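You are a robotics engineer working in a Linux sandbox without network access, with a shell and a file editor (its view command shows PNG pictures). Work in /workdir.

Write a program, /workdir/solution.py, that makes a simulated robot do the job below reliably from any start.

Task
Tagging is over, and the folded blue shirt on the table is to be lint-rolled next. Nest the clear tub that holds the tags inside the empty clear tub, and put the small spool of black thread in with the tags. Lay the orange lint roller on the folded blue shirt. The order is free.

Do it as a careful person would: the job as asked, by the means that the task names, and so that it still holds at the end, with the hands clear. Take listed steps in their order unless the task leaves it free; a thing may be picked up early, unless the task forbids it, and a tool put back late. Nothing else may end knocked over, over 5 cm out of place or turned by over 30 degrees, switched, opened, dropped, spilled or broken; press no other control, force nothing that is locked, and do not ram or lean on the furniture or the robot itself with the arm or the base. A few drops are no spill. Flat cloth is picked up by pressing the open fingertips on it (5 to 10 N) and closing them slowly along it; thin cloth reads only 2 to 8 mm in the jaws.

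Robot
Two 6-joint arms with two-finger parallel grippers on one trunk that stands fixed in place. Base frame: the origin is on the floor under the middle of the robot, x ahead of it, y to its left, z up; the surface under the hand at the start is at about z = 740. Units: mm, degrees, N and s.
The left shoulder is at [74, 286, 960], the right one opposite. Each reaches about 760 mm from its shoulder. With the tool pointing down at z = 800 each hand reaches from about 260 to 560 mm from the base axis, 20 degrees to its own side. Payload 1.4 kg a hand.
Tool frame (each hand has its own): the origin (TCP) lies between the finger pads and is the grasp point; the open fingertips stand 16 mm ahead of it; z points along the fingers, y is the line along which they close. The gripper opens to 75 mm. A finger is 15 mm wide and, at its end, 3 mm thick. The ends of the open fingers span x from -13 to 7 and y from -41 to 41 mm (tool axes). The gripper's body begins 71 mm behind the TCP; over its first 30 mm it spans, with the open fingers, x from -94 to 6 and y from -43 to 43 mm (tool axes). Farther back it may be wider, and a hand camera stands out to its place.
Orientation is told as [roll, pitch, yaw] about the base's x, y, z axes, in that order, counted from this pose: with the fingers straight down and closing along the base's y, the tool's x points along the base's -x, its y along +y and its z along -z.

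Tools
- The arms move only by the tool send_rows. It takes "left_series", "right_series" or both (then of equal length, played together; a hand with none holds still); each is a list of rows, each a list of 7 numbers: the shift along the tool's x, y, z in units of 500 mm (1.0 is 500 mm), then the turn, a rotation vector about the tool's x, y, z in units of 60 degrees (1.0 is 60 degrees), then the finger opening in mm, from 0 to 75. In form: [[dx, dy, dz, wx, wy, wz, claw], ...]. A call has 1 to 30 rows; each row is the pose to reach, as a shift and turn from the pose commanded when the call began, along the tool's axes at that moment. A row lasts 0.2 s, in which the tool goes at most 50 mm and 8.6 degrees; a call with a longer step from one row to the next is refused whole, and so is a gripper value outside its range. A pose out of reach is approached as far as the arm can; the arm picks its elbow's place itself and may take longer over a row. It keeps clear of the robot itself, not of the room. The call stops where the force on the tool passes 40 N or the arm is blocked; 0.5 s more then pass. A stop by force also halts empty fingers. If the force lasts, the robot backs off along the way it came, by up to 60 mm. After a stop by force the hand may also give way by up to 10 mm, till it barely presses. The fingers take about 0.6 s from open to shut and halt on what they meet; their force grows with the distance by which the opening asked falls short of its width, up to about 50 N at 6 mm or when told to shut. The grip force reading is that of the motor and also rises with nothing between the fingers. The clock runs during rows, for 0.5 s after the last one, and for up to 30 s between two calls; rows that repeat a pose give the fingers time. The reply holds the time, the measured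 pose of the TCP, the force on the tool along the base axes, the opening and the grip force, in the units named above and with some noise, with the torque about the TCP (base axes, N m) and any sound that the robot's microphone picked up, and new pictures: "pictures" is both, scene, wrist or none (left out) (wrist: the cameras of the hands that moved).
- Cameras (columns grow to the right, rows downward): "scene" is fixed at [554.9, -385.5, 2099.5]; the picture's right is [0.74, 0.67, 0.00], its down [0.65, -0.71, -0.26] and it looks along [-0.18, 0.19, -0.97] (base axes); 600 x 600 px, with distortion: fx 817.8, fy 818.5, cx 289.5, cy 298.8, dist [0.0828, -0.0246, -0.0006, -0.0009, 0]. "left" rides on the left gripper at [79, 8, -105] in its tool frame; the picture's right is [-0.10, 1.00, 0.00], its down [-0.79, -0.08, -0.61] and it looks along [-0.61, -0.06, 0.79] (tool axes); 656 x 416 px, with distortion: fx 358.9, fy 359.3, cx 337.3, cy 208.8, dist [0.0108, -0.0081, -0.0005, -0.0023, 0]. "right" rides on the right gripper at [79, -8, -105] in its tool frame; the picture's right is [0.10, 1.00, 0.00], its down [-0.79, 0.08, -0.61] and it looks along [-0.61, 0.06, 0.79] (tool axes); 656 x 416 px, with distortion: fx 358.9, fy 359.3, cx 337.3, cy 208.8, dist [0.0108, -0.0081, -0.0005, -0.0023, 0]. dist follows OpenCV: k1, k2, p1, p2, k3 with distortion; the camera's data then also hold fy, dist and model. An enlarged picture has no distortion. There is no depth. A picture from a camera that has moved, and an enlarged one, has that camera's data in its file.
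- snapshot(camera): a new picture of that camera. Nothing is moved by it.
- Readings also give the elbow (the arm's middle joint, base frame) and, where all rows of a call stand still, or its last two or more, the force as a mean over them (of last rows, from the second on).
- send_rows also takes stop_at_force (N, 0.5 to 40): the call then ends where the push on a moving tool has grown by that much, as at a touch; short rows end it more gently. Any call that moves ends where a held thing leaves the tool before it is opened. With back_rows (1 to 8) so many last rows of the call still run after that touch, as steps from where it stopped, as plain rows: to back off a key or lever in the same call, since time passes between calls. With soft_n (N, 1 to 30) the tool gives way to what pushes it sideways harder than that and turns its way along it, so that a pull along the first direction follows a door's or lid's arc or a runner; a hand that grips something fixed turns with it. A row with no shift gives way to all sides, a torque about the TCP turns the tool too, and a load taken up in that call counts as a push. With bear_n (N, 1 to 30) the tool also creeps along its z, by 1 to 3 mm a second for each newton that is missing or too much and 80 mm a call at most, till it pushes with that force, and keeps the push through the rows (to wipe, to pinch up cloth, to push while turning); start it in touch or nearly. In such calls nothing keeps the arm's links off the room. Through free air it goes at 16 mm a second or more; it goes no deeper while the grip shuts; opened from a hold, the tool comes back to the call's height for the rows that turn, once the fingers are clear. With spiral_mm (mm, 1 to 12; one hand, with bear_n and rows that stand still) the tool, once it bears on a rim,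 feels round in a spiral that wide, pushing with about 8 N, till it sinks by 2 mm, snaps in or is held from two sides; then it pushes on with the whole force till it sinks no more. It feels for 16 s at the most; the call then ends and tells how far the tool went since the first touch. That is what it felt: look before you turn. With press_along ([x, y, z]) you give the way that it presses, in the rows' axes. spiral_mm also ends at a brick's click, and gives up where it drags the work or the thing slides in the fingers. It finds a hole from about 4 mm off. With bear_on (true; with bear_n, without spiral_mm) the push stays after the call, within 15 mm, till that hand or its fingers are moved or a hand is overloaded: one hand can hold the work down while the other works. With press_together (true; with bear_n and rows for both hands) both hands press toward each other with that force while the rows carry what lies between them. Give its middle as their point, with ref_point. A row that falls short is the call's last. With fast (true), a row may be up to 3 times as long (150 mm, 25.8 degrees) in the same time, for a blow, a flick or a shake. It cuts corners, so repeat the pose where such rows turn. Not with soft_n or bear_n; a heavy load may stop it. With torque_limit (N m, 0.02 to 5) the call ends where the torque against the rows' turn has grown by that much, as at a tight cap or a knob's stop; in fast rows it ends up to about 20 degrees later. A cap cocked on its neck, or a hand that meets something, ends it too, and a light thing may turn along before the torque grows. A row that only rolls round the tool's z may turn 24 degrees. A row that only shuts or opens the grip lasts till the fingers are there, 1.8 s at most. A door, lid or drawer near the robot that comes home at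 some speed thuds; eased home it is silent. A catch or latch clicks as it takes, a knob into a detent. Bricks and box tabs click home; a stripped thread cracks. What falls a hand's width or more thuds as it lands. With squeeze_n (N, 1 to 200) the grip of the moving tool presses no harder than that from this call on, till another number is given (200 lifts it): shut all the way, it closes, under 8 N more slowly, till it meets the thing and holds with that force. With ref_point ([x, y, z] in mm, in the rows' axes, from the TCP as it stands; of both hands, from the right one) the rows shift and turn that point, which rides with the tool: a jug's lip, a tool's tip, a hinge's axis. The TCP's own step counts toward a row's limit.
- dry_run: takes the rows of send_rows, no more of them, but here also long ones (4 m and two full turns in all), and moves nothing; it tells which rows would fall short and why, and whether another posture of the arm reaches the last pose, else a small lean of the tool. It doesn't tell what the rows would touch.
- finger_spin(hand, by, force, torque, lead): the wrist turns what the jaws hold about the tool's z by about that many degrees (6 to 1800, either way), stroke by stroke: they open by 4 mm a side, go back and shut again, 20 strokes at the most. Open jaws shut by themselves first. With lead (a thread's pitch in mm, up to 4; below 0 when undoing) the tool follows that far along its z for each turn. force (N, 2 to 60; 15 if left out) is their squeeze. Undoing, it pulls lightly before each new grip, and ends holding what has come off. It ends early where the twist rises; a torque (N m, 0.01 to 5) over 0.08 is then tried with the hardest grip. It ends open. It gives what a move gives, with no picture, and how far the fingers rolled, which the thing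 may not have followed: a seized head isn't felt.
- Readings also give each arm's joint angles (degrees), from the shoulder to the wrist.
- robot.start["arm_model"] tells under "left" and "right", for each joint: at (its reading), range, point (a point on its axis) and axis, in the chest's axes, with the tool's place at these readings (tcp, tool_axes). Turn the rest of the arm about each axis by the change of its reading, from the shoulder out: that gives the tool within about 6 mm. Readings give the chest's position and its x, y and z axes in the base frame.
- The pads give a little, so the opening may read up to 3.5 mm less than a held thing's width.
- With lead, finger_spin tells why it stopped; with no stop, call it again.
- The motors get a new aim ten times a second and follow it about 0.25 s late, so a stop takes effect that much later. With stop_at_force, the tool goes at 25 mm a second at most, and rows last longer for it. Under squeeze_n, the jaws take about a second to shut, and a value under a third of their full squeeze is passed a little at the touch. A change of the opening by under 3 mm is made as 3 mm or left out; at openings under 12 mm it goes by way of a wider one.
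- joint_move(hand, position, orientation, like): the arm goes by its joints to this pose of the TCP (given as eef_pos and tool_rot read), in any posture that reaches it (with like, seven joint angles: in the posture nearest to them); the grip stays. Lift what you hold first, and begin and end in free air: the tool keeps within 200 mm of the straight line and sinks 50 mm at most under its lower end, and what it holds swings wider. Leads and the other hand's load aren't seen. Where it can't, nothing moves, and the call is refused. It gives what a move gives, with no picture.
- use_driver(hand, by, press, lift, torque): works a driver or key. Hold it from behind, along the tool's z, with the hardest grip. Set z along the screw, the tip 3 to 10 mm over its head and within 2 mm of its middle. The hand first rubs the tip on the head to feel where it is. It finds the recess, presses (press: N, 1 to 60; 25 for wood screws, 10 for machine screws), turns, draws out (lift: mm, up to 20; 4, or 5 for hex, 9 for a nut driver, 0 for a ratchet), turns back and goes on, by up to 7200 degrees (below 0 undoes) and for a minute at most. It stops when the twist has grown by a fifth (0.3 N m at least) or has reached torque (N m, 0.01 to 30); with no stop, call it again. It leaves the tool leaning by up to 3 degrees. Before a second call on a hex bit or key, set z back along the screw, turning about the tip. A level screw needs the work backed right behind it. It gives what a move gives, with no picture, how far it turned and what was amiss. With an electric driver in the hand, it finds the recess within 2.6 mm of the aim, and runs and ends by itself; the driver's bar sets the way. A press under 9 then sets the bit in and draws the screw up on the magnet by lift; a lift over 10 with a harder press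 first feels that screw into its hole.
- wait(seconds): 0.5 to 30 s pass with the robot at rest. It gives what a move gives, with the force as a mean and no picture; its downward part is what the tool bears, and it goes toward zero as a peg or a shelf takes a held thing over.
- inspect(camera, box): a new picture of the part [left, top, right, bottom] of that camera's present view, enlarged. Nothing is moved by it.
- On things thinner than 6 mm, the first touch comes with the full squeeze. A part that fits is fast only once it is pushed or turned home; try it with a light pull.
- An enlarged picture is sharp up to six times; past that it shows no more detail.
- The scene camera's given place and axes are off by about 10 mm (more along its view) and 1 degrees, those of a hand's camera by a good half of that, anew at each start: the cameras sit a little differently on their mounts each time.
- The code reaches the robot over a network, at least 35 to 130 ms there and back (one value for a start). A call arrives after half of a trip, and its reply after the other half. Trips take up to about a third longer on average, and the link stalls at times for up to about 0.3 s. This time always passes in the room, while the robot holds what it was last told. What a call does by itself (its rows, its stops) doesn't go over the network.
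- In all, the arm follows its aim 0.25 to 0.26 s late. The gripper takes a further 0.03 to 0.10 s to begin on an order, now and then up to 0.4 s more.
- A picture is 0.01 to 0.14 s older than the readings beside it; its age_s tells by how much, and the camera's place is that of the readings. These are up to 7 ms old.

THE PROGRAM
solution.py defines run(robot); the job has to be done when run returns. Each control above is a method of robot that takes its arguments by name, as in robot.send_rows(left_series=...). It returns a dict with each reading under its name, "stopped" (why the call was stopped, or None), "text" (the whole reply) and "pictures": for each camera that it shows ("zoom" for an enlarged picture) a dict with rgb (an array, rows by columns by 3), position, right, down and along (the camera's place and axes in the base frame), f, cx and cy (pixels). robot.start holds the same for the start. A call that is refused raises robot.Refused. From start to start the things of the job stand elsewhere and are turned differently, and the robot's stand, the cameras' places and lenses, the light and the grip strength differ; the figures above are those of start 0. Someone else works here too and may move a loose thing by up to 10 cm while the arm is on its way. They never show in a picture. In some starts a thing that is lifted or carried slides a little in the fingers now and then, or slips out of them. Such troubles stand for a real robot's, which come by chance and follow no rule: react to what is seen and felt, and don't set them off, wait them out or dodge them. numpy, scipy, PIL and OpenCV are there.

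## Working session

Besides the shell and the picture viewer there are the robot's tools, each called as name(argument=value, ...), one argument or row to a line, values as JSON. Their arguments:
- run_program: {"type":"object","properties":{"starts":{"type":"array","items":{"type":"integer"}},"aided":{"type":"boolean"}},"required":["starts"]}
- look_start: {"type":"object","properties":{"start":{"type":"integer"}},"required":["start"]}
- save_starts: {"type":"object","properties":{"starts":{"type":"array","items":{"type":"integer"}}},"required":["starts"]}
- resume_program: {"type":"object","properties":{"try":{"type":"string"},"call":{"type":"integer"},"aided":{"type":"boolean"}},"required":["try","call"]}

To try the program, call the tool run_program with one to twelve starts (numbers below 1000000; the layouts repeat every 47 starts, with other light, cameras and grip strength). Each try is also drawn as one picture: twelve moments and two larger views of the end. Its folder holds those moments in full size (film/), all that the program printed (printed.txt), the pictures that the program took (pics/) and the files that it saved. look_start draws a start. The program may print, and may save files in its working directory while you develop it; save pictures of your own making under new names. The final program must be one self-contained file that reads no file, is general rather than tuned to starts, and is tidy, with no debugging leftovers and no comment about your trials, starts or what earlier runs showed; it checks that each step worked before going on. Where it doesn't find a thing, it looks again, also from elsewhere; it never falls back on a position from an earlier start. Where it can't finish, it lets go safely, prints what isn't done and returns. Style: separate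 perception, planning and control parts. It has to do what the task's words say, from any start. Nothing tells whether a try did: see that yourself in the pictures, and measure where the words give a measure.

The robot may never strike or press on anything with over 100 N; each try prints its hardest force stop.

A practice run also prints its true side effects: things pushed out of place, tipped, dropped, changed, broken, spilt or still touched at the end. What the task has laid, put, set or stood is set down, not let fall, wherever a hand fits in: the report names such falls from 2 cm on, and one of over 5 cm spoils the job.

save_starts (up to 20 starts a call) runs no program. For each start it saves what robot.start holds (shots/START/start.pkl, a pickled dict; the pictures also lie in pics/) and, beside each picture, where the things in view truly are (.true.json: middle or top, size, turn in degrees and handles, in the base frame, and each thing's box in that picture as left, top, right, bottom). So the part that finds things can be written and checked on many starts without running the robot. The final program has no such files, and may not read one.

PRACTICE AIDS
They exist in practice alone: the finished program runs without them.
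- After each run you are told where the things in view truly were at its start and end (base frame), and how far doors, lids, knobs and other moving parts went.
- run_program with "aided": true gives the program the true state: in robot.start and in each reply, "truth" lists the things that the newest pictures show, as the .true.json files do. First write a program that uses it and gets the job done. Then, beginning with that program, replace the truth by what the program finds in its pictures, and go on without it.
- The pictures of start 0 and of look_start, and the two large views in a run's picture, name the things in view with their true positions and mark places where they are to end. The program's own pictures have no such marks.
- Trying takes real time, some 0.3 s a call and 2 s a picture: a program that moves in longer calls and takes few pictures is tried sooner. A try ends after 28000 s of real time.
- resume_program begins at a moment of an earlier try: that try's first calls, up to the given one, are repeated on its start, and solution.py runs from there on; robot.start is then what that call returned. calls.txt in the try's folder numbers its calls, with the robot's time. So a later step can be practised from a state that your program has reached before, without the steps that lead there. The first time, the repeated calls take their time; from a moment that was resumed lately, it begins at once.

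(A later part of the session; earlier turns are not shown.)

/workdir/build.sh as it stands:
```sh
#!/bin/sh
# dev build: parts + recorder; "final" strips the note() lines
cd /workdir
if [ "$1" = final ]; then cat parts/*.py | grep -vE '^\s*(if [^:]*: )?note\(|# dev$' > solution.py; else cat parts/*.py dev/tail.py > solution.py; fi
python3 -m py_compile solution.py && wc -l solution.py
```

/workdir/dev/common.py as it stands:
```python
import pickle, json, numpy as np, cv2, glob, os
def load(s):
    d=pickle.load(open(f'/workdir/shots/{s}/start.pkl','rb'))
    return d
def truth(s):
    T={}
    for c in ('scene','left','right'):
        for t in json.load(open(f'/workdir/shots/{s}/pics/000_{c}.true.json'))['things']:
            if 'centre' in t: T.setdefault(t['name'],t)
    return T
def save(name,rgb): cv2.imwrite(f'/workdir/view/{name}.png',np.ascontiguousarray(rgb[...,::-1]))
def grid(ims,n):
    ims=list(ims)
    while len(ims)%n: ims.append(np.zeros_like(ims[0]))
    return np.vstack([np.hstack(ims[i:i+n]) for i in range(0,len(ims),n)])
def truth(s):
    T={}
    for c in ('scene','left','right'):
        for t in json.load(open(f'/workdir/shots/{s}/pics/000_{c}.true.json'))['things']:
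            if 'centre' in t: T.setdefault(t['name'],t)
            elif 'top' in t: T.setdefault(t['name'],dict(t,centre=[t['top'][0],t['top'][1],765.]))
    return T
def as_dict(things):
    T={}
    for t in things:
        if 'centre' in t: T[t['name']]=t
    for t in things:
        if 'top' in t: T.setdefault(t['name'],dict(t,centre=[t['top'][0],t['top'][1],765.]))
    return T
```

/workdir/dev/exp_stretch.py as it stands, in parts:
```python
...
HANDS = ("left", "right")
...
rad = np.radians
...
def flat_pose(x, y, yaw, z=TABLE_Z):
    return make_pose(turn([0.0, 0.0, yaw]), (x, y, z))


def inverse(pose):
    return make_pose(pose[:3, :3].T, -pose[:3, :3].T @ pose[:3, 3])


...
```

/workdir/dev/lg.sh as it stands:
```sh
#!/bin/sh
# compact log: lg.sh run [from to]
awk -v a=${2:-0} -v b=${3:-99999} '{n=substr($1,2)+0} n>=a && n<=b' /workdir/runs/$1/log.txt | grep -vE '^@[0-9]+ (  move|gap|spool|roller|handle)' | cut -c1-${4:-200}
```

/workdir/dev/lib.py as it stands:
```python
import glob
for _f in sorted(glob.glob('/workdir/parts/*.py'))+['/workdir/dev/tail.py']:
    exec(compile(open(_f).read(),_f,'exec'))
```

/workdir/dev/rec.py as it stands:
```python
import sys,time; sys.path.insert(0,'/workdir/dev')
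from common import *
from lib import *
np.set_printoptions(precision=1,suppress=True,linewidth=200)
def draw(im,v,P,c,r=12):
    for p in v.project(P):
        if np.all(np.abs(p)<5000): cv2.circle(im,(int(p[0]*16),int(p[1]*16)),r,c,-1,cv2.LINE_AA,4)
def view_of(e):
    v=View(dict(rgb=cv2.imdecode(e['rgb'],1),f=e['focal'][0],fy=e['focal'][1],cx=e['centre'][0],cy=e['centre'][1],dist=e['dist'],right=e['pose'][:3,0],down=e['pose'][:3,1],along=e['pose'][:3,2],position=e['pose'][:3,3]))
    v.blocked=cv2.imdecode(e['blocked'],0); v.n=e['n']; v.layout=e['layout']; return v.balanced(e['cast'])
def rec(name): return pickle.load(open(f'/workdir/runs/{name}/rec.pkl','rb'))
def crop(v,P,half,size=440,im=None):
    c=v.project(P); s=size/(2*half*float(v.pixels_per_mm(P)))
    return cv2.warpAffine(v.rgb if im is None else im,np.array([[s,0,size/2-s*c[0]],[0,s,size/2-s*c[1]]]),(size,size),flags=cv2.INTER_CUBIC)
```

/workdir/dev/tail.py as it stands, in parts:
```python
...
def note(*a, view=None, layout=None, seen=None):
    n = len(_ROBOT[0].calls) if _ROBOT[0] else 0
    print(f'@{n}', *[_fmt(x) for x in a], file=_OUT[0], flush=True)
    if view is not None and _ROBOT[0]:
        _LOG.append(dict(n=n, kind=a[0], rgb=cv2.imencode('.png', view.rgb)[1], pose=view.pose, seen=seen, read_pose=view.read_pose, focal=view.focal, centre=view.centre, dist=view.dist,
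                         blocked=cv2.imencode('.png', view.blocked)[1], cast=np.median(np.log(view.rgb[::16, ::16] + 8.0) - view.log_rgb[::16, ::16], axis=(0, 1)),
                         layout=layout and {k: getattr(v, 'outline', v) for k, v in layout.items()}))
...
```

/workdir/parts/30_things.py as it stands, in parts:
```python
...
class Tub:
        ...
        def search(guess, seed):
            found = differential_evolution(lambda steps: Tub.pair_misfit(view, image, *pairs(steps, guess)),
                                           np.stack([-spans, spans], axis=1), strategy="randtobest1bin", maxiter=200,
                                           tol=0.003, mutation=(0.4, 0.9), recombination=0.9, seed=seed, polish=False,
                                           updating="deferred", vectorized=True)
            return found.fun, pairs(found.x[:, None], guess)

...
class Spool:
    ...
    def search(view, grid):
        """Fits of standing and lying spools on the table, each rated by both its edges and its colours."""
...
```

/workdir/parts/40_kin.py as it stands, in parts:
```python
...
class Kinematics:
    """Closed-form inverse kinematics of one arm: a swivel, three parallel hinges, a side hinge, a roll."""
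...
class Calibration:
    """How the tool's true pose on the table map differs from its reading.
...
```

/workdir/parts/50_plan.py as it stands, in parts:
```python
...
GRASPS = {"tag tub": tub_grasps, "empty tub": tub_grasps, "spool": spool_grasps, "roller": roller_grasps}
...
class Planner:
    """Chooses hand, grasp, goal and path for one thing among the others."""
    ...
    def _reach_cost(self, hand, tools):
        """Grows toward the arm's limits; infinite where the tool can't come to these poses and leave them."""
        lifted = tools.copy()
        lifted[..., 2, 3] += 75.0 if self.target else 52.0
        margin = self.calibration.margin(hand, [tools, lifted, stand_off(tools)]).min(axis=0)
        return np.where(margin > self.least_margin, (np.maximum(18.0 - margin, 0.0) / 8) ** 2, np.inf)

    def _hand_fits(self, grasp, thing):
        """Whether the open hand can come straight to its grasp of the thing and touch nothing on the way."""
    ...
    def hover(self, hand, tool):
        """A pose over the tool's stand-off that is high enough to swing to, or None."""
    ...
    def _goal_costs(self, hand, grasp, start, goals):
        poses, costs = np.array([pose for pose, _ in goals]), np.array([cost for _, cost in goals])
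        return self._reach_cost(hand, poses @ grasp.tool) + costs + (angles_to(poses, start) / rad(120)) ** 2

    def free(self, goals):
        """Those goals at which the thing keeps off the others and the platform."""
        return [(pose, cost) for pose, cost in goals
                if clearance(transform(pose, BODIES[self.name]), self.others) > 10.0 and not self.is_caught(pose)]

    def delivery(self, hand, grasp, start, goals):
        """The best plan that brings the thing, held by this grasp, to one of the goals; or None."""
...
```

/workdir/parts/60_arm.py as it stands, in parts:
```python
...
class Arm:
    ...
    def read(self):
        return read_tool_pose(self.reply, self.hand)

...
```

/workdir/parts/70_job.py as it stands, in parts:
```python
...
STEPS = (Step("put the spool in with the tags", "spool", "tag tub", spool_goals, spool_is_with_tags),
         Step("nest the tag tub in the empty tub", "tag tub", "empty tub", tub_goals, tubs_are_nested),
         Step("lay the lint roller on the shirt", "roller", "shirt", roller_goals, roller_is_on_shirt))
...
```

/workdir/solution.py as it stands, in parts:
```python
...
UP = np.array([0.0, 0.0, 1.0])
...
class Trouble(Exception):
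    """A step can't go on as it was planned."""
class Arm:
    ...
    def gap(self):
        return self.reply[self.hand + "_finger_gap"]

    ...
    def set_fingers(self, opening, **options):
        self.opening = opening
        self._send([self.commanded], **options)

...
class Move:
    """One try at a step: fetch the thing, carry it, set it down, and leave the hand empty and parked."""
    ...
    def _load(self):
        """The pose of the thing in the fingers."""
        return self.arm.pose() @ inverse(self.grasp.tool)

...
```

run_program(
  starts=[17,6,24,25,27,28],
)

```text
start 17: the program ran to its end; ended at 171 s after 135 calls; force stops 0; side effects: none; picture: runs/020_start17/film.png
truly, at the start (base frame, mm): tag tub middle [545.0, -105.0, 765.0], turned 94.0 degrees; lower plastic tub top [465.0, 86.0, 742.0], turned -172.0 degrees; thread spool middle [326.0, -168.0, 761.0], turned -26.0 degrees; tag tub top [545.0, -105.0, 742.0], turned 94.0 degrees; lint roller middle [541.0, -318.0, 763.0], turned -91.0 degrees; folded blue shirt middle [453.0, -531.0, 742.0], its own corners [[560.0, -486.0, 741.0], [568.0, -539.0, 741.0], [534.0, -443.0, 742.0], [558.0, -588.0, 743.0]], 30% lying open; hank of tag string middle [491.0, -117.0, 753.0]; shirt button middle [400.0, -539.0, 744.0], turned -81.0 degrees; tag string middle [506.0, -77.0, 748.0]; strung brown hang tag middle [534.0, -106.0, 747.0], turned -1.0 degrees; lower plastic tub middle [465.0, 86.0, 765.0], turned -172.0 degrees; bare black tag card middle [527.0, -95.0, 746.0], turned 93.0 degrees; bare black tag card middle [526.0, -95.0, 743.0], turned 94.0 degrees; shirt button middle [497.0, -524.0, 746.0], turned -81.0 degrees; bare black tag card middle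 [556.0, -93.0, 743.0], turned 94.0 degrees; strung black hang tag middle [568.0, -104.0, 747.0], turned 179.0 degrees
truly, at the end (base frame, mm): tag tub middle [467.0, 86.0, 781.0], turned -173.0 degrees; lower plastic tub top [468.0, 87.0, 742.0], turned -173.0 degrees; thread spool middle [464.0, 84.0, 785.0], turned 52.0 degrees; tag tub top [467.0, 86.0, 758.0], turned -173.0 degrees; lint roller middle [466.0, -532.0, 766.0], turned -101.0 degrees; folded blue shirt middle [453.0, -531.0, 742.0], its own corners [[560.0, -487.0, 741.0], [568.0, -539.0, 741.0], [534.0, -443.0, 742.0], [557.0, -588.0, 743.0]], 30% lying open; shirt button middle [401.0, -539.0, 744.0], turned -81.0 degrees; shirt button middle [496.0, -524.0, 746.0], turned -81.0 degrees; sticky roll middle [550.0, -548.0, 767.0], turned to -84.5 degrees (shut 0.0, open 360.0)
truly, parts that move: sticky roll turns from 0 (shut) to 360 (open) degrees: -5.9 at the start, -84.5 to -5.9 on the way, -84.5 at the end
The job is done.
real 497 s, cpu 73 s

start 6: the program ran to its end; ended at 196 s after 152 calls; force stops 0; side effects: none; picture: runs/020_start6/film.png
truly, at the start (base frame, mm): tag tub middle [341.0, -116.0, 765.0], turned 165.0 degrees; lower plastic tub top [509.0, 107.0, 742.0], turned -161.0 degrees; thread spool middle [295.0, -395.0, 761.0], turned -170.0 degrees; tag tub top [341.0, -116.0, 742.0], turned 165.0 degrees; lint roller middle [516.0, -244.0, 763.0], turned -179.0 degrees; folded blue shirt middle [403.0, -531.0, 742.0], its own corners [[510.0, -487.0, 741.0], [518.0, -539.0, 741.0], [484.0, -443.0, 742.0], [508.0, -588.0, 743.0]], 30% lying open; length of tag string middle [351.0, -56.0, 744.0]; strung black hang tag middle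 [347.0, -94.0, 747.0], turned -109.0 degrees; bare black tag card middle [333.0, -102.0, 743.0], turned 166.0 degrees; bare black tag card middle [331.0, -107.0, 745.0], turned 165.0 degrees; tag string middle [380.0, -80.0, 746.0]; strung brown hang tag middle [338.0, -127.0, 747.0], turned 70.0 degrees; bare black tag card middle [326.0, -130.0, 746.0], turned 164.0 degrees; bare black tag card middle [325.0, -132.0, 745.0], turned 168.0 degrees; tag string middle [301.0, -144.0, 748.0]; hank of tag string middle [336.0, -171.0, 753.0]
truly, at the end (base frame, mm): tag tub middle [502.0, 111.0, 781.0], turned -162.0 degrees; lower plastic tub top [503.0, 110.0, 742.0], turned -162.0 degrees; thread spool middle [459.0, 147.0, 772.0], turned 5.0 degrees; tag tub top [502.0, 111.0, 758.0], turned -162.0 degrees; lint roller middle [397.0, -518.0, 766.0], turned 100.0 degrees; folded blue shirt middle [403.0, -530.0, 742.0], its own corners [[510.0, -486.0, 741.0], [518.0, -538.0, 741.0], [484.0, -442.0, 742.0], [508.0, -587.0, 743.0]], 30% lying open; sticky roll middle [313.0, -532.0, 767.0], turned to -3.0 degrees (shut 0.0, open 360.0); shirt button middle [351.0, -539.0, 744.0], turned -80.0 degrees
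truly, parts that move: sticky roll turns from 0 (shut) to 360 (open) degrees: -5.9 at the start, -5.9 to 4.9 on the way, -3 at the end
Trouble: the roller isn't seen where it was.
The job is done.
real 514 s, cpu 87 s

start 24: the program ran to its end; ended at 184 s after 132 calls; force stops 0; side effects: none; picture: runs/020_start24/film.png
truly, at the start (base frame, mm): tag tub middle [429.0, -134.0, 765.0], turned -101.0 degrees; lower plastic tub top [332.0, 144.0, 742.0], turned 164.0 degrees; thread spool middle [317.0, -292.0, 761.0], turned -89.0 degrees; tag tub top [429.0, -134.0, 742.0], turned -101.0 degrees; lint roller middle [511.0, -303.0, 763.0], turned -91.0 degrees; folded blue shirt middle [403.0, -531.0, 742.0], its own corners [[510.0, -486.0, 741.0], [518.0, -539.0, 741.0], [484.0, -443.0, 742.0], [508.0, -588.0, 743.0]], 30% lying open; tag string middle [390.0, -98.0, 746.0]; length of tag string middle [369.0, -128.0, 744.0]; lower plastic tub middle [332.0, 144.0, 765.0], turned 164.0 degrees; strung black hang tag middle [407.0, -130.0, 747.0], turned -15.0 degrees; bare black tag card middle [415.0, -143.0, 743.0], turned -100.0 degrees; bare black tag card middle [421.0, -144.0, 745.0], turned -101.0 degrees; strung brown hang tag middle [440.0, -136.0, 747.0], turned 164.0 degrees; bare black tag card middle [444.0, -148.0, 746.0], turned -102.0 degrees; bare black tag card middle [446.0, -149.0, 745.0], turned -98.0 degrees; tag string middle [460.0, -171.0, 748.0]
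truly, at the end (base frame, mm): tag tub middle [329.0, 144.0, 781.0], turned -18.0 degrees; lower plastic tub top [327.0, 144.0, 742.0], turned 162.0 degrees; thread spool middle [326.0, 143.0, 785.0], turned -1.0 degrees; tag tub top [329.0, 144.0, 758.0], turned -18.0 degrees; lint roller middle [413.0, -531.0, 766.0], turned -100.0 degrees; folded blue shirt middle [403.0, -531.0, 742.0], its own corners [[510.0, -487.0, 741.0], [518.0, -539.0, 741.0], [485.0, -443.0, 742.0], [508.0, -588.0, 743.0]], 30% lying open; shirt button middle [351.0, -540.0, 744.0], turned -81.0 degrees; shirt button middle [447.0, -524.0, 746.0], turned -81.0 degrees; sticky roll middle [498.0, -546.0, 767.0], turned to -53.0 degrees (shut 0.0, open 360.0)
truly, parts that move: sticky roll turns from 0 (shut) to 360 (open) degrees: -5.9 at the start, -53 to -5.9 on the way, -53 at the end
The job is done.
real 427 s, cpu 74 s

start 25: the program ran to its end; ended at 185 s after 140 calls; force stops 0; side effects: none; picture: runs/020_start25/film.png
truly, at the start (base frame, mm): tag tub middle [443.0, -69.0, 765.0], turned 100.0 degrees; lower plastic tub top [419.0, 133.0, 742.0], turned 136.0 degrees; thread spool middle [358.0, -344.0, 761.0], turned 177.0 degrees; tag tub top [443.0, -69.0, 742.0], turned 100.0 degrees; lint roller middle [517.0, -240.0, 763.0], turned -90.0 degrees; folded blue shirt middle [453.0, -481.0, 742.0], its own corners [[560.0, -437.0, 741.0], [568.0, -489.0, 741.0], [534.0, -393.0, 742.0], [558.0, -538.0, 743.0]], 30% lying open; shirt button middle [400.0, -489.0, 744.0], turned -81.0 degrees; hank of tag string middle [390.0, -87.0, 753.0]; shirt button middle [497.0, -474.0, 746.0], turned -81.0 degrees; lower plastic tub middle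 [419.0, 133.0, 765.0], turned 136.0 degrees; strung brown hang tag middle [432.0, -71.0, 747.0], turned 5.0 degrees; bare black tag card middle [422.0, -61.0, 745.0], turned 102.0 degrees; bare black tag card middle [424.0, -61.0, 746.0], turned 99.0 degrees; tag string middle [401.0, -44.0, 748.0]; tag string middle [492.0, -89.0, 746.0]; sticky roll middle [602.0, -240.0, 763.0], turned to -5.9 degrees (shut 0.0, open 360.0)
truly, at the end (base frame, mm): tag tub middle [415.0, 134.0, 781.0], turned 134.0 degrees; lower plastic tub top [416.0, 135.0, 742.0], turned 135.0 degrees; thread spool middle [415.0, 136.0, 785.0], turned -158.0 degrees; tag tub top [415.0, 134.0, 758.0], turned 134.0 degrees; lint roller middle [462.0, -481.0, 766.0], turned -101.0 degrees; folded blue shirt middle [453.0, -481.0, 742.0], its own corners [[560.0, -436.0, 741.0], [568.0, -489.0, 741.0], [534.0, -393.0, 742.0], [558.0, -538.0, 743.0]], 30% lying open; shirt button middle [401.0, -490.0, 744.0], turned -81.0 degrees; shirt button middle [497.0, -474.0, 746.0], turned -81.0 degrees; sticky roll middle [546.0, -497.0, 767.0], turned to -214.6 degrees (shut 0.0, open 360.0)
truly, parts that move: sticky roll turns from 0 (shut) to 360 (open) degrees: -5.9 at the start, -214.6 to -5.9 on the way, -214.6 at the end
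The job is done.
real 443 s, cpu 73 s

start 27: the program ran to its end; ended at 168 s after 130 calls; force stops 0; side effects: none; picture: runs/020_start27/film.png
truly, at the start (base frame, mm): tag tub middle [459.0, -127.0, 765.0], turned 90.0 degrees; lower plastic tub top [348.0, 49.0, 742.0], turned 77.0 degrees; thread spool middle [273.0, -304.0, 761.0], turned 5.0 degrees; tag tub top [459.0, -127.0, 742.0], turned 90.0 degrees; lint roller middle [467.0, -290.0, 763.0], turned -90.0 degrees; folded blue shirt middle [403.0, -531.0, 742.0], its own corners [[510.0, -487.0, 741.0], [518.0, -539.0, 741.0], [484.0, -443.0, 742.0], [508.0, -588.0, 743.0]], 30% lying open; shirt button middle [350.0, -539.0, 744.0], turned -81.0 degrees; hank of tag string middle [404.0, -136.0, 753.0]; sticky roll middle [552.0, -290.0, 763.0], turned to -5.9 degrees (shut 0.0, open 360.0); shirt button middle [447.0, -524.0, 746.0], turned -81.0 degrees; lower plastic tub middle [348.0, 49.0, 765.0], turned 77.0 degrees; strung brown hang tag middle [448.0, -127.0, 747.0], turned -5.0 degrees; bare black tag card middle [442.0, -116.0, 746.0], turned 89.0 degrees; bare black tag card middle [440.0, -116.0, 745.0], turned 92.0 degrees; tag string middle [422.0, -96.0, 748.0]; tag string middle [504.0, -156.0, 746.0]
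truly, at the end (base frame, mm): tag tub middle [345.0, 44.0, 781.0], turned 75.0 degrees; lower plastic tub top [346.0, 43.0, 742.0], turned 75.0 degrees; thread spool middle [345.0, 44.0, 785.0], turned -11.0 degrees; tag tub top [345.0, 44.0, 758.0], turned 75.0 degrees; lint roller middle [416.0, -531.0, 766.0], turned -102.0 degrees; folded blue shirt middle [403.0, -531.0, 742.0], its own corners [[510.0, -487.0, 741.0], [518.0, -539.0, 741.0], [484.0, -443.0, 742.0], [508.0, -588.0, 743.0]], 30% lying open; shirt button middle [351.0, -540.0, 744.0], turned -81.0 degrees; shirt button middle [447.0, -524.0, 746.0], turned -81.0 degrees; sticky roll middle [500.0, -548.0, 767.0], turned to -48.4 degrees (shut 0.0, open 360.0)
truly, parts that move: sticky roll turns from 0 (shut) to 360 (open) degrees: -5.9 at the start, -48.4 to -5.9 on the way, -48.4 at the end
The job is done.
real 417 s, cpu 70 s

start 28: the program ran to its end; ended at 163 s after 127 calls; force stops 0; side effects: none; picture: runs/020_start28/film.png
truly, at the start (base frame, mm): tag tub middle [450.0, -101.0, 765.0], turned -91.0 degrees; lower plastic tub top [534.0, 138.0, 742.0], turned 121.0 degrees; thread spool middle [364.0, -271.0, 761.0], turned -109.0 degrees; tag tub top [450.0, -101.0, 742.0], turned -91.0 degrees; lint roller middle [567.0, -240.0, 763.0], turned -90.0 degrees; folded blue shirt middle [503.0, -481.0, 742.0], its own corners [[610.0, -437.0, 741.0], [618.0, -489.0, 741.0], [584.0, -393.0, 742.0], [608.0, -538.0, 743.0]], 30% lying open; tag string middle [406.0, -71.0, 746.0]; length of tag string middle [390.0, -105.0, 744.0]; strung black hang tag middle [427.0, -101.0, 747.0], turned -6.0 degrees; shirt button middle [450.0, -489.0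, 744.0], turned -81.0 degrees; bare black tag card middle [438.0, -112.0, 743.0], turned -91.0 degrees; bare black tag card middle [444.0, -112.0, 745.0], turned -91.0 degrees; strung brown hang tag middle [461.0, -101.0, 747.0], turned 174.0 degrees; bare black tag card middle [467.0, -113.0, 746.0], turned -92.0 degrees; hank of tag string middle [505.0, -93.0, 753.0]; tag string middle [486.0, -133.0, 748.0]
truly, at the end (base frame, mm): tag tub middle [528.0, 139.0, 781.0], turned -60.0 degrees; lower plastic tub top [530.0, 138.0, 742.0], turned 119.0 degrees; thread spool middle [528.0, 142.0, 785.0], turned -82.0 degrees; tag tub top [528.0, 139.0, 758.0], turned -60.0 degrees; lint roller middle [514.0, -480.0, 766.0], turned -100.0 degrees; folded blue shirt middle [503.0, -481.0, 742.0], its own corners [[610.0, -437.0, 741.0], [618.0, -489.0, 741.0], [584.0, -393.0, 742.0], [608.0, -538.0, 743.0]], 30% lying open; shirt button middle [451.0, -490.0, 744.0], turned -81.0 degrees
truly, parts that move: sticky roll turns from 0 (shut) to 360 (open) degrees: -5.9 at the start, -49 to -5.9 on the way, -49 at the end
The job is done.
real 408 s, cpu 72 s
```

```bash
cd /workdir; cat dev/tail.py; cat > dev/exp_slip.py <<'EOF'

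# EXPERIMENT: lets go of each thing once on the way
_deliver0, _slipped = Move._deliver, set()
def _deliver_slip(self, goals):
    if self.thing in _slipped:
        return _deliver0(self, goals)
    _slipped.add(self.thing)
    rng = np.random.default_rng(int(abs(self.start[0, 3] * 1000)))
    share = {"spool": rng.uniform(0.15, 0.85), "tag tub": rng.uniform(0.35, 0.95), "roller": rng.uniform(0.1, 0.7)}[self.thing]
    follow = self.arm.follow
    def cut(path, step):
        self.arm.follow = follow
        follow(path[:1 + int(share * len(path))], step)
        note("SLIP", self.thing, share, self._load()[:3, 3])
        self.arm.set_fingers(min(self.arm.gap() + 25.0, 75.0)); self.job.robot.wait(seconds=1.0)
        self.holding = False; self.arm.opening = 0.0
        raise Trouble("test slip")
    self.arm.follow = cut
    return _deliver0(self, goals)
Move._deliver = _deliver_slip
EOF
./build.sh; cat dev/exp_slip.py >> solution.py
```

```text
# ---- development only ----
import pickle as _pickle, time as _time, traceback as _traceback
_LOG = []; _ROBOT = [None]; _OUT = [None]
def _fmt(x):
    if isinstance(x, (float, np.floating)): return '%.2f' % x if abs(x) < 3 else '%.1f' % x
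    if isinstance(x, np.ndarray): return '[' + ' '.join('%.1f' % v for v in x.ravel()) + ']'
    if isinstance(x, (list, tuple)): return '(' + ' '.join(_fmt(v) for v in x) + ')'
    if isinstance(x, dict): return '{' + ', '.join(f'{k}: {_fmt(v)}' for k, v in x.items()) + '}'
    return str(x)
def note(*a, view=None, layout=None, seen=None):
    n = len(_ROBOT[0].calls) if _ROBOT[0] else 0
    print(f'@{n}', *[_fmt(x) for x in a], file=_OUT[0], flush=True)
    if view is not None and _ROBOT[0]:
        _LOG.append(dict(n=n, kind=a[0], rgb=cv2.imencode('.png', view.rgb)[1], pose=view.pose, seen=seen, read_pose=view.read_pose, focal=view.focal, centre=view.centre, dist=view.dist,
                         blocked=cv2.imencode('.png', view.blocked)[1], cast=np.median(np.log(view.rgb[::16, ::16] + 8.0) - view.log_rgb[::16, ::16], axis=(0, 1)),
                         layout=layout and {k: getattr(v, 'outline', v) for k, v in layout.items()}))
class _Rec:
    def __init__(s, r): s.r = r; s.start = r.start; s.Refused = r.Refused; s.calls = []
    def __getattr__(s, n):
        def f(**k):
            out = getattr(s.r, n)(**k)
            s.calls.append((n, k, {key: v for key, v in out.items() if key != 'pictures'})); return out
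        return f
_run = run
def run(robot):
    _ROBOT[0] = rec = _Rec(robot); t = _time.time(); _OUT[0] = open('log.txt', 'w')
    try: _run(rec)
    except Exception: print(_traceback.format_exc())
    finally:
        print('real %.0f s, cpu %.0f s' % (_time.time() - t, _time.process_time())); _pickle.dump((rec.start, rec.calls, _LOG), open('rec.pkl', 'wb'))
2575 solution.py
```

run_program(
  starts=[29,30,32,33],
)

```text
start 29: the program ran to its end; ended at 361 s after 256 calls; force stops 0; side effects: none; picture: runs/021_start29/film.png
truly, at the start (base frame, mm): tag tub middle [505.0, -27.0, 765.0], turned -97.0 degrees; lower plastic tub top [390.0, 260.0, 742.0], turned -85.0 degrees; thread spool middle [268.0, -207.0, 761.0], turned -23.0 degrees; tag tub top [505.0, -27.0, 742.0], turned -97.0 degrees; lint roller middle [467.0, -190.0, 763.0], turned -90.0 degrees; folded blue shirt middle [403.0, -431.0, 742.0], its own corners [[510.0, -387.0, 741.0], [518.0, -439.0, 741.0], [484.0, -343.0, 742.0], [508.0, -488.0, 743.0]], 30% lying open; shirt button middle [350.0, -439.0, 744.0], turned -81.0 degrees; length of tag string middle [444.0, -25.0, 744.0]; tag string middle [464.0, 7.0, 746.0]; shirt button middle [447.0, -424.0, 746.0], turned -81.0 degrees; lower plastic tub middle [390.0, 260.0, 765.0], turned -85.0 degrees; strung black hang tag middle [483.0, -24.0, 747.0], turned -12.0 degrees; bare black tag card middle [492.0, -37.0, 743.0], turned -96.0 degrees; bare black tag card middle [498.0, -38.0, 745.0], turned -97.0 degrees; sticky roll middle [552.0, -190.0, 763.0], turned to -5.9 degrees (shut 0.0, open 360.0); strung brown hang tag middle [516.0, -28.0, 747.0], turned 168.0 degrees
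truly, at the end (base frame, mm): tag tub middle [390.0, 265.0, 781.0], turned -87.0 degrees; lower plastic tub top [390.0, 263.0, 742.0], turned -87.0 degrees; thread spool middle [375.0, 271.0, 777.0], turned 94.0 degrees; tag tub top [390.0, 265.0, 758.0], turned -87.0 degrees; lint roller middle [408.0, -432.0, 766.0], turned -61.0 degrees; folded blue shirt middle [404.0, -432.0, 742.0], its own corners [[511.0, -389.0, 741.0], [519.0, -441.0, 741.0], [486.0, -346.0, 742.0], [508.0, -490.0, 743.0]], 29% lying open; shirt button middle [351.0, -439.0, 744.0], turned -81.0 degrees; shirt button middle [447.0, -425.0, 746.0], turned -81.0 degrees; tag string middle [344.0, 290.0, 762.0]; length of tag string middle [330.0, 247.0, 759.0]; sticky roll middle [483.0, -390.0, 767.0], turned to -75.9 degrees (shut 0.0, open 360.0); strung black hang tag middle [369.0, 263.0, 763.0], turned 1.0 degrees
truly, parts that move: sticky roll turns from 0 (shut) to 360 (open) degrees: -5.9 at the start, -83.4 to -5.3 on the way, -75.9 at the end
Trouble: test slip.
Trouble: the spool isn't in the fingers.
Trouble: test slip.
Trouble: test slip.
The job is done.
real 836 s, cpu 148 s

start 30: the program ran to its end; ended at 515 s after 253 calls; force stops 0; side effects: none; picture: runs/021_start30/film.png
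truly, at the start (base frame, mm): tag tub middle [493.0, -71.0, 765.0], turned 97.0 degrees; lower plastic tub top [302.0, 140.0, 742.0], turned 173.0 degrees; thread spool middle [288.0, -325.0, 761.0], turned -90.0 degrees; tag tub top [493.0, -71.0, 742.0], turned 97.0 degrees; lint roller middle [467.0, -240.0, 763.0], turned -90.0 degrees; folded blue shirt middle [403.0, -481.0, 742.0], its own corners [[510.0, -437.0, 741.0], [518.0, -489.0, 741.0], [484.0, -393.0, 742.0], [508.0, -538.0, 743.0]], 30% lying open; lower plastic tub middle [302.0, 140.0, 765.0], turned 173.0 degrees; tag string middle [452.0, -45.0, 748.0]; hank of tag string middle [440.0, -87.0, 753.0]; shirt button middle [350.0, -489.0, 744.0], turned -81.0 degrees; bare black tag card middle [473.0, -62.0, 745.0], turned 100.0 degrees; bare black tag card middle [475.0, -62.0, 746.0], turned 96.0 degrees; strung brown hang tag middle [482.0, -73.0, 747.0], turned 2.0 degrees; shirt button middle [447.0, -474.0, 746.0], turned -81.0 degrees; sticky roll middle [552.0, -240.0, 763.0], turned to -5.9 degrees (shut 0.0, open 360.0); bare black tag card middle [503.0, -58.0, 743.0], turned 98.0 degrees
truly, at the end (base frame, mm): tag tub middle [334.0, 108.0, 816.0], turned 8.0 degrees; thread spool middle [325.0, 143.0, 812.0], turned -147.0 degrees; tag tub top [334.0, 108.0, 793.0], turned 8.0 degrees; lint roller middle [417.0, -487.0, 765.0], turned -89.0 degrees; folded blue shirt middle [403.0, -481.0, 742.0], its own corners [[510.0, -438.0, 741.0], [518.0, -490.0, 741.0], [485.0, -394.0, 742.0], [507.0, -539.0, 743.0]], 30% lying open; shirt button middle [447.0, -475.0, 746.0], turned -81.0 degrees; sticky roll middle [502.0, -486.0, 766.0], turned to -131.6 degrees (shut 0.0,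 open 360.0)
truly, parts that move: sticky roll turns from 0 (shut) to 360 (open) degrees: -5.9 at the start, -131.6 to -5.9 on the way, -131.6 at the end
Trouble: test slip.
Trouble: test slip.
Trouble: no arm has a way to move the tag tub.
Trouble: no arm has a way to move the tag tub.
Trouble: test slip.
Trouble: no arm has a way to move the tag tub.
Trouble: no arm has a way to move the tag tub.
Trouble: no arm has a way to move the tag tub.
Trouble: no arm has a way to move the tag tub.
Trouble: no arm has a way to move the tag tub.
Trouble: no arm has a way to move the tag tub.
Not done, or not seen to be done: nest the tag tub in the empty tub.
real 1139 s, cpu 459 s

start 32: the program ran to its end; ended at 498 s after 257 calls; force stops 0; side effects: none; picture: runs/021_start32/film.png
truly, at the start (base frame, mm): tag tub middle [500.0, -140.0, 765.0], turned -90.0 degrees; lower plastic tub top [616.0, 83.0, 742.0], turned -44.0 degrees; thread spool middle [444.0, -387.0, 761.0], turned -51.0 degrees; tag tub top [500.0, -140.0, 742.0], turned -90.0 degrees; lint roller middle [567.0, -290.0, 763.0], turned -90.0 degrees; folded blue shirt middle [503.0, -531.0, 742.0], its own corners [[610.0, -486.0, 741.0], [618.0, -539.0, 741.0], [584.0, -443.0, 742.0], [608.0, -588.0, 743.0]], 30% lying open; tag string middle [455.0, -111.0, 746.0]; length of tag string middle [440.0, -145.0, 744.0]; strung black hang tag middle [477.0, -140.0, 747.0], turned -5.0 degrees; bare black tag card middle [488.0, -151.0, 743.0], turned -90.0 degrees; strung brown hang tag middle [511.0, -140.0, 747.0], turned 175.0 degrees; bare black tag card middle [517.0, -152.0, 746.0], turned -91.0 degrees; bare black tag card middle [519.0, -151.0, 745.0], turned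 -88.0 degrees; hank of tag string middle [555.0, -131.0, 753.0]; tag string middle [537.0, -171.0, 748.0]; shirt button middle [450.0, -539.0, 744.0], turned -81.0 degrees
truly, at the end (base frame, mm): tag tub middle [593.0, 64.0, 810.0], turned -46.0 degrees; lower plastic tub top [615.0, 84.0, 742.0], turned -44.0 degrees; thread spool middle [612.0, 109.0, 783.0], turned 52.0 degrees; tag tub top [590.0, 55.0, 788.0], turned -46.0 degrees; lint roller middle [493.0, -537.0, 767.0], turned -120.0 degrees; folded blue shirt middle [503.0, -531.0, 742.0], its own corners [[610.0, -486.0, 741.0], [618.0, -539.0, 741.0], [584.0, -443.0, 742.0], [608.0, -588.0, 743.0]], 30% lying open; shirt button middle [451.0, -540.0, 744.0], turned -81.0 degrees
truly, parts that move: sticky roll turns from 0 (shut) to 360 (open) degrees: -5.9 at the start, -318.4 to -5.9 on the way, -318.4 at the end; kitchen scale tare button slides from 0 (shut) to 2 (open) mm: -0 at the start, -0 to -0 on the way, -0 at the end
Trouble: test slip.
Trouble: test slip.
Trouble: no arm has a way to move the tag tub.
Trouble: no arm has a way to move the tag tub.
Trouble: test slip.
Trouble: no arm has a way to move the tag tub.
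Trouble: no arm has a way to move the tag tub.
Trouble: no arm has a way to move the tag tub.
Trouble: no arm has a way to move the tag tub.
Trouble: no arm has a way to move the tag tub.
Trouble: no arm has a way to move the tag tub.
Not done, or not seen to be done: nest the tag tub in the empty tub.
real 1095 s, cpu 382 s

start 33: the program ran to its end; ended at 316 s after 219 calls; force stops 0; side effects: none; picture: runs/021_start33/film.png
truly, at the start (base frame, mm): tag tub middle [448.0, -116.0, 765.0], turned 120.0 degrees; lower plastic tub top [451.0, 167.0, 742.0], turned -72.0 degrees; thread spool middle [324.0, -295.0, 761.0], turned -74.0 degrees; tag tub top [448.0, -116.0, 742.0], turned 120.0 degrees; lint roller middle [492.0, -310.0, 763.0], turned -97.0 degrees; folded blue shirt middle [453.0, -531.0, 742.0], its own corners [[560.0, -487.0, 741.0], [568.0, -539.0, 741.0], [534.0, -443.0, 742.0], [558.0, -588.0, 743.0]], 30% lying open; tag string middle [399.0, -108.0, 748.0]; hank of tag string middle [405.0, -152.0, 753.0]; bare black tag card middle [427.0, -115.0, 746.0], turned 119.0 degrees; bare black tag card middle [426.0, -116.0, 745.0], turned 123.0 degrees; strung brown hang tag middle [438.0, -122.0, 747.0], turned 25.0 degrees; bare black tag card middle [452.0, -100.0, 743.0], turned 121.0 degrees; strung black hang tag middle [468.0, -105.0, 747.0], turned -154.0 degrees; length of tag string middle [497.0, -81.0, 744.0]; lower plastic tub middle [451.0, 167.0, 765.0], turned -72.0 degrees; shirt button middle [400.0, -539.0, 744.0], turned -81.0 degrees
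truly, at the end (base frame, mm): tag tub middle [451.0, 171.0, 781.0], turned 108.0 degrees; lower plastic tub top [450.0, 169.0, 742.0], turned -72.0 degrees; thread spool middle [451.0, 172.0, 785.0], turned -71.0 degrees; tag tub top [451.0, 171.0, 758.0], turned 108.0 degrees; lint roller middle [458.0, -531.0, 766.0], turned -59.0 degrees; folded blue shirt middle [453.0, -531.0, 742.0], its own corners [[560.0, -487.0, 741.0], [568.0, -539.0, 741.0], [535.0, -444.0, 742.0], [558.0, -588.0, 743.0]], 30% lying open; shirt button middle [401.0, -539.0, 744.0], turned -81.0 degrees; shirt button middle [497.0, -524.0, 746.0], turned -81.0 degrees; sticky roll middle [531.0, -487.0, 767.0], turned to -226.0 degrees (shut 0.0, open 360.0)
truly, parts that move: sticky roll turns from 0 (shut) to 360 (open) degrees: -5.9 at the start, -226 to -5.9 on the way, -226 at the end
Trouble: test slip.
Trouble: no arm has a way to move the spool.
Trouble: no arm has a way to move the spool.
Trouble: test slip.
Trouble: the roller isn't seen where it was.
Trouble: test slip.
The job is done.
real 618 s, cpu 167 s
```

```bash
cd /workdir; for s in 29 30 32 33; do echo == $s; dev/lg.sh 021_start$s 0 999 190 | grep -E 'SLIP|TROUBLE|pair|layout|plan' | sed 's/, roller.*shirt[^}]*//' | awk '!/no arm/ || c++<1' | head -$([ $s = 29 ] && echo 14 || echo 14) | tail -12; done; cd dev; cat > t71.py <<'EOF'
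from rec import *
ims=[]
for name,k,what in (('021_start30',-1,'tag tub'),('021_start32',-1,'tag tub'),('021_start33',1,'spool')):
    e=[e for e in rec(name)[2] if e['kind']=='layout'][k]
    v=view_of(e); ims.append(crop(v,e['layout'][what][:3,3]+30*UP,160,520))
save('a',grid(ims,3))
EOF
python3 t71.py
```

```text
== 29
@28 SLIP spool 0.47 [382.9 -121.5 839.2]
@34 TROUBLE test slip
@43 layout {empty tub: [389.2 262.1 740.0], tag tub: [504.8 -24.9 740.0], spool: [364.3 -120.4 754.0]} (False False False)
@43 plan spool right Move False 1.44 28.0 tilt 24.0 [360.3 -123.7 761.6] [503.5 -28.5 762.0] (837.0 838.0 838.0)
@59 TROUBLE the spool isn't in the fingers
@68 layout {empty tub: [389.2 262.1 740.0], tag tub: [504.8 -24.9 740.0], spool: [365.4 -116.1 754.0]} (False False False)
@68 plan spool right Move False 1.45 28.0 tilt 16.0 [363.8 -119.2 761.7] [485.6 -26.3 762.0] (837.0 838.0 838.0)
@104 layout {empty tub: [389.2 262.1 740.0], tag tub: [505.3 -24.9 740.0], spool: [482.6 -16.6 762.0]} (True False False)
@104 plan tag tub left Nesting False 0.65 5.5 tilt 20.5 [511.4 31.0 789.8] [389.0 259.0 760.5] (850.0 851.0 866.0 866.0 866.0 866.0)
@108 plan tag tub left Nesting False 0.65 5.5 tilt 20.5 [511.4 31.0 789.8] [388.7 258.9 760.5] (850.0 851.0 866.0 866.0 866.0 866.0)
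@125 SLIP tag tub 0.66 [428.6 158.3 817.7]
@131 TROUBLE test slip
== 30
@28 SLIP spool 0.46 [372.4 -233.1 838.6]
@34 TROUBLE test slip
@43 layout {tag tub: [494.5 -66.9 740.0], empty tub: [301.8 143.6 740.0], spool: [315.9 -174.4 754.0]} (False False False)
@43 plan spool right Move False 0.10 28.0 tilt 0.00 [314.6 -197.6 761.0] [490.0 -89.5 762.0] (836.0 837.0 837.0 837.0)
@81 layout {tag tub: [494.5 -66.9 740.0], empty tub: [301.8 143.6 740.0], spool: [485.4 -63.6 762.0]} (True False False)
@81 plan tag tub left Nesting False 0.95 5.5 tilt 15.2 [485.3 -29.7 789.6] [299.5 123.0 760.5] (850.0 866.0 866.0 866.0 866.0 866.0 866.0)
@85 plan tag tub left Nesting False 0.96 5.5 tilt 15.2 [485.3 -29.7 789.6] [299.7 122.2 760.5] (850.0 866.0 866.0 866.0 866.0 866.0 866.0)
@101 SLIP tag tub 0.80 [331.4 89.5 814.6]
@107 TROUBLE test slip
@116 pair [332.1 89.8 793.4] 1.68 0.93 0.67 [299.8 123.1] 0.91 0.33
@116 layout {tag tub: [334.7 110.7 793.4], empty tub: [302.1 143.7 740.0], spool: [324.6 146.6 814.3]} (True False False)
@116 TROUBLE no arm has a way to move the tag tub
== 32
@27 SLIP spool 0.48 [452.6 -274.2 837.5]
@33 TROUBLE test slip
@42 layout {empty tub: [616.0 86.8 740.0], tag tub: [500.0 -137.1 740.0], spool: [456.5 -233.7 754.0]} (False False False)
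@42 plan spool right Move False 0.00 28.0 tilt 0.00 [440.4 -251.7 761.0] [483.5 -151.5 762.0] (836.0 838.0)
@80 layout {empty tub: [616.0 86.8 740.0], tag tub: [497.6 -143.6 740.0], spool: [498.0 -141.9 762.0]} (True False False)
@80 plan tag tub left Nesting False 2.57 5.5 tilt 27.1 [484.4 -98.1 789.6] [604.0 70.0 760.5] (863.0 866.0 866.0 866.0 866.0)
@84 plan tag tub left Nesting False 2.62 5.5 tilt 27.1 [469.5 -96.6 789.6] [604.0 70.0 760.5] (863.0 866.0 866.0 866.0 866.0)
@100 SLIP tag tub 0.83 [578.9 34.4 813.7]
@106 TROUBLE test slip
@115 pair [577.9 43.2 780.9] 21.7 0.93 0.81 [603.3 71.0] 0.93 0.81
@115 layout {tag tub: [590.5 59.4 780.9], empty tub: [615.3 87.8 740.0], spool: [612.0 113.5 781.5]} (True False False)
@115 TROUBLE no arm has a way to move the tag tub
== 33
@28 SLIP spool 0.51 [403.4 -208.4 839.2]
@34 TROUBLE test slip
@43 layout {empty tub: [449.0 169.4 740.0], tag tub: [446.2 -114.2 740.0], spool: [384.8 -204.8 761.2]} (False False False)
@43 TROUBLE no arm has a way to move the spool
@52 layout {tag tub: [446.2 -114.2 740.0], empty tub: [449.0 169.9 740.0], spool: [384.8 -204.8 761.2]} (False False False)
@61 layout {empty tub: [449.0 169.4 740.0], tag tub: [446.2 -114.2 740.0], spool: [384.8 -204.8 761.2]} (False False False)
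@61 plan tag tub left Nesting False 0.01 5.5 tilt 13.0 [441.9 -67.7 789.1] [474.5 161.5 760.5] (855.0 864.0 866.0 866.0 866.0)
@65 plan tag tub left Nesting False 0.01 5.5 tilt 13.0 [441.9 -67.7 789.1] [473.9 162.3 760.5] (855.0 862.0 866.0 866.0 866.0)
@81 SLIP tag tub 0.92 [470.5 142.3 811.2]
@87 TROUBLE test slip
@96 pair [475.7 163.3 759.3] 2.33 0.94 1.00 [473.9 163.5] 0.94 1.00
@96 layout {empty tub: [448.9 172.9 740.0], tag tub: [448.9 172.9 756.0], spool: [384.8 -204.7 761.2]} (False True False)
```

View /workdir/view/a.png

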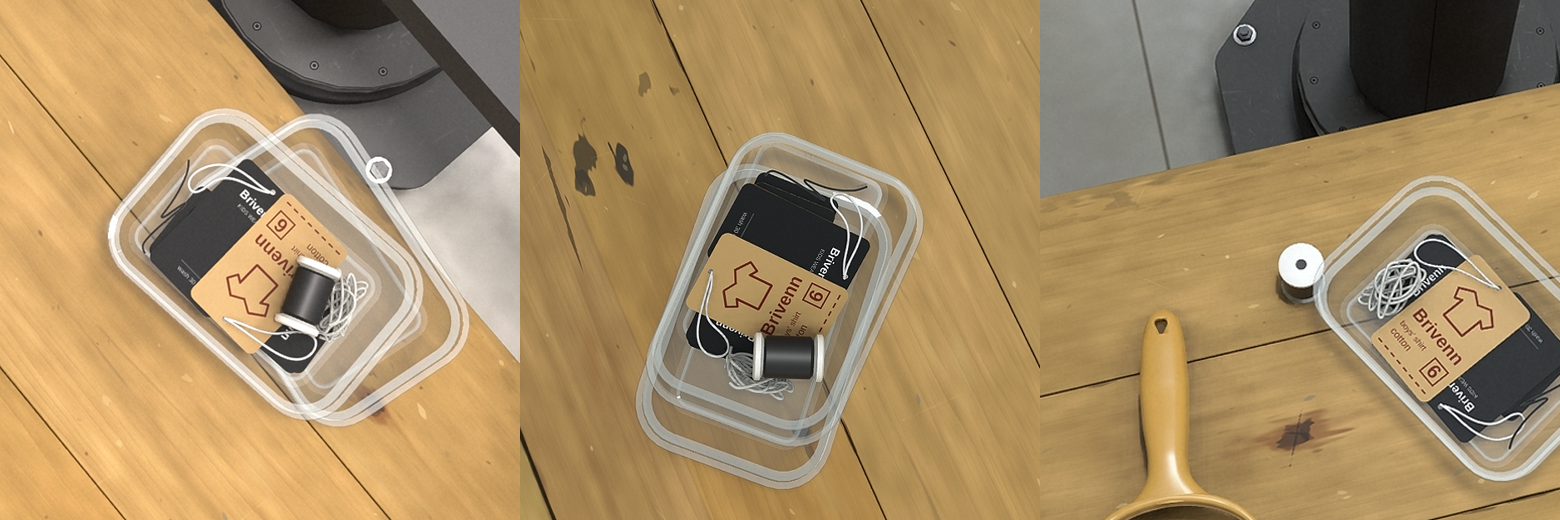

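```bash
cd /workdir/dev; cat > t80.py <<'EOF'
from rec import *
import re,collections
def setup(name,k):
    st,calls,LOG=rec(name); e=[e for e in LOG if e['kind']=='layout'][k]; txt=open(f'/workdir/runs/{name}/log.txt').read()
    b=re.search(r'platform \[(\S+) (\S+)\] (\S+)',txt).groups(); B=inverse(flat_pose(float(b[0]),float(b[1]),rad(float(b[2])),0.))
    return Calibration({h:Kinematics(st,h) for h in HANDS}),{k:B@p for k,p in e['layout'].items() if k!='shirt'}
if __name__=='__main__':
  for name,k,S in (('021_start30',-1,STEPS[1]),('021_start32',-1,STEPS[1]),('021_start33',1,STEPS[0])):
    C,L=setup(name,k); P=Planner(C,L,S.thing,S.target); start=L[S.thing]; goals=P.free(S.goals(L)); grasps=GRASPS[S.thing](start); n=collections.Counter()
    for h in HANDS:
        for g,c in zip(grasps,P._reach_cost(h,start@np.array([g.tool for g in grasps]))):
            if not np.isfinite(c): n[h,'reach']+=1
            elif not P._hand_fits(g,start): n[h,'fits']+=1
            elif P.hover(h,start@g.tool) is None: n[h,'hover']+=1
            elif not np.isfinite(P._goal_costs(h,g,start,goals).min()): n[h,'goal reach']+=1
            elif not any(P._hand_fits(g,x) for x,_ in goals[:20]): n[h,'goal fits']+=1
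            elif not P.delivery(h,g,start,goals): n[h,'path']+=1
            else: n[h,'ok']+=1
    print(name,len(goals),dict(n))
EOF
python3 t80.py; cd ..; dev/lg.sh 021_start29 43 60 170; grep -E "^@(4|5)[0-9] (gap|  move)" runs/021_start29/log.txt
```

```text
@43 tubs (((empty tub) [389.0 259.0] 0.96 0.77) ((tag tub) [503.5 -28.5] 0.94 1.00) ((empty tub tag tub) [503.5 -29.5] 0.86 0.98) ((empty tub) [187.5 -433.5] 0.88 0.27))
@43 layout {empty tub: [389.2 262.1 740.0], tag tub: [504.8 -24.9 740.0], spool: [364.3 -120.4 754.0], roller: [553.1 -189.9 740.0], shirt: [404.5 -434.1]} (False False F
@43 plan spool right Move False 1.44 28.0 tilt 24.0 [360.3 -123.7 761.6] [503.5 -28.5 762.0] (837.0 838.0 838.0)
@47 look right 0.89 [-1.6 -1.6 -2.1] 0.28 left 0.89 4
@47 confirm spool [0.0 0.1 1.0] 0.62 0.83 0.93
@47 sight 52.7 [0.4 0.0 -0.5]
@51 look right 0.77 [-0.6 -0.6 -0.2] 0.13 left 0.49 5
@51 confirm spool [0.0 -0.0 0.0] 0.66 0.71 1.00
@51 sight 41.7 [0.0 0.0 -0.0]
@59 TROUBLE the spool isn't in the fingers
@53   move [-0.3 -0.3 -0.8] 0.42
@54   move [0.5 0.2 -0.9] 0.20
@55 gap 16.2 (-4.1 -1.40 2.10)Traceback (most recent call last):
  File "/workdir/dev/t80.py", line 15, in <module>
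    elif not np.isfinite(P._goal_costs(h,g,start,goals).min()): n[h,'goal reach']+=1
                         ~~~~~~~~~~~~~^^^^^^^^^^^^^^^^^
  File "/workdir/parts/50_plan.py", line 306, in _goal_costs
    return self._reach_cost(hand, poses @ grasp.tool) + costs + (angles_to(poses, start) / rad(120)) ** 2
                                  ~~~~~~^~~~~~~~~~~~
ValueError: matmul: Input operand 1 has a mismatch in its core dimension 0, with gufunc signature (n?,k),(k,m?)->(n?,m?) (size 4 is different from 0)
```

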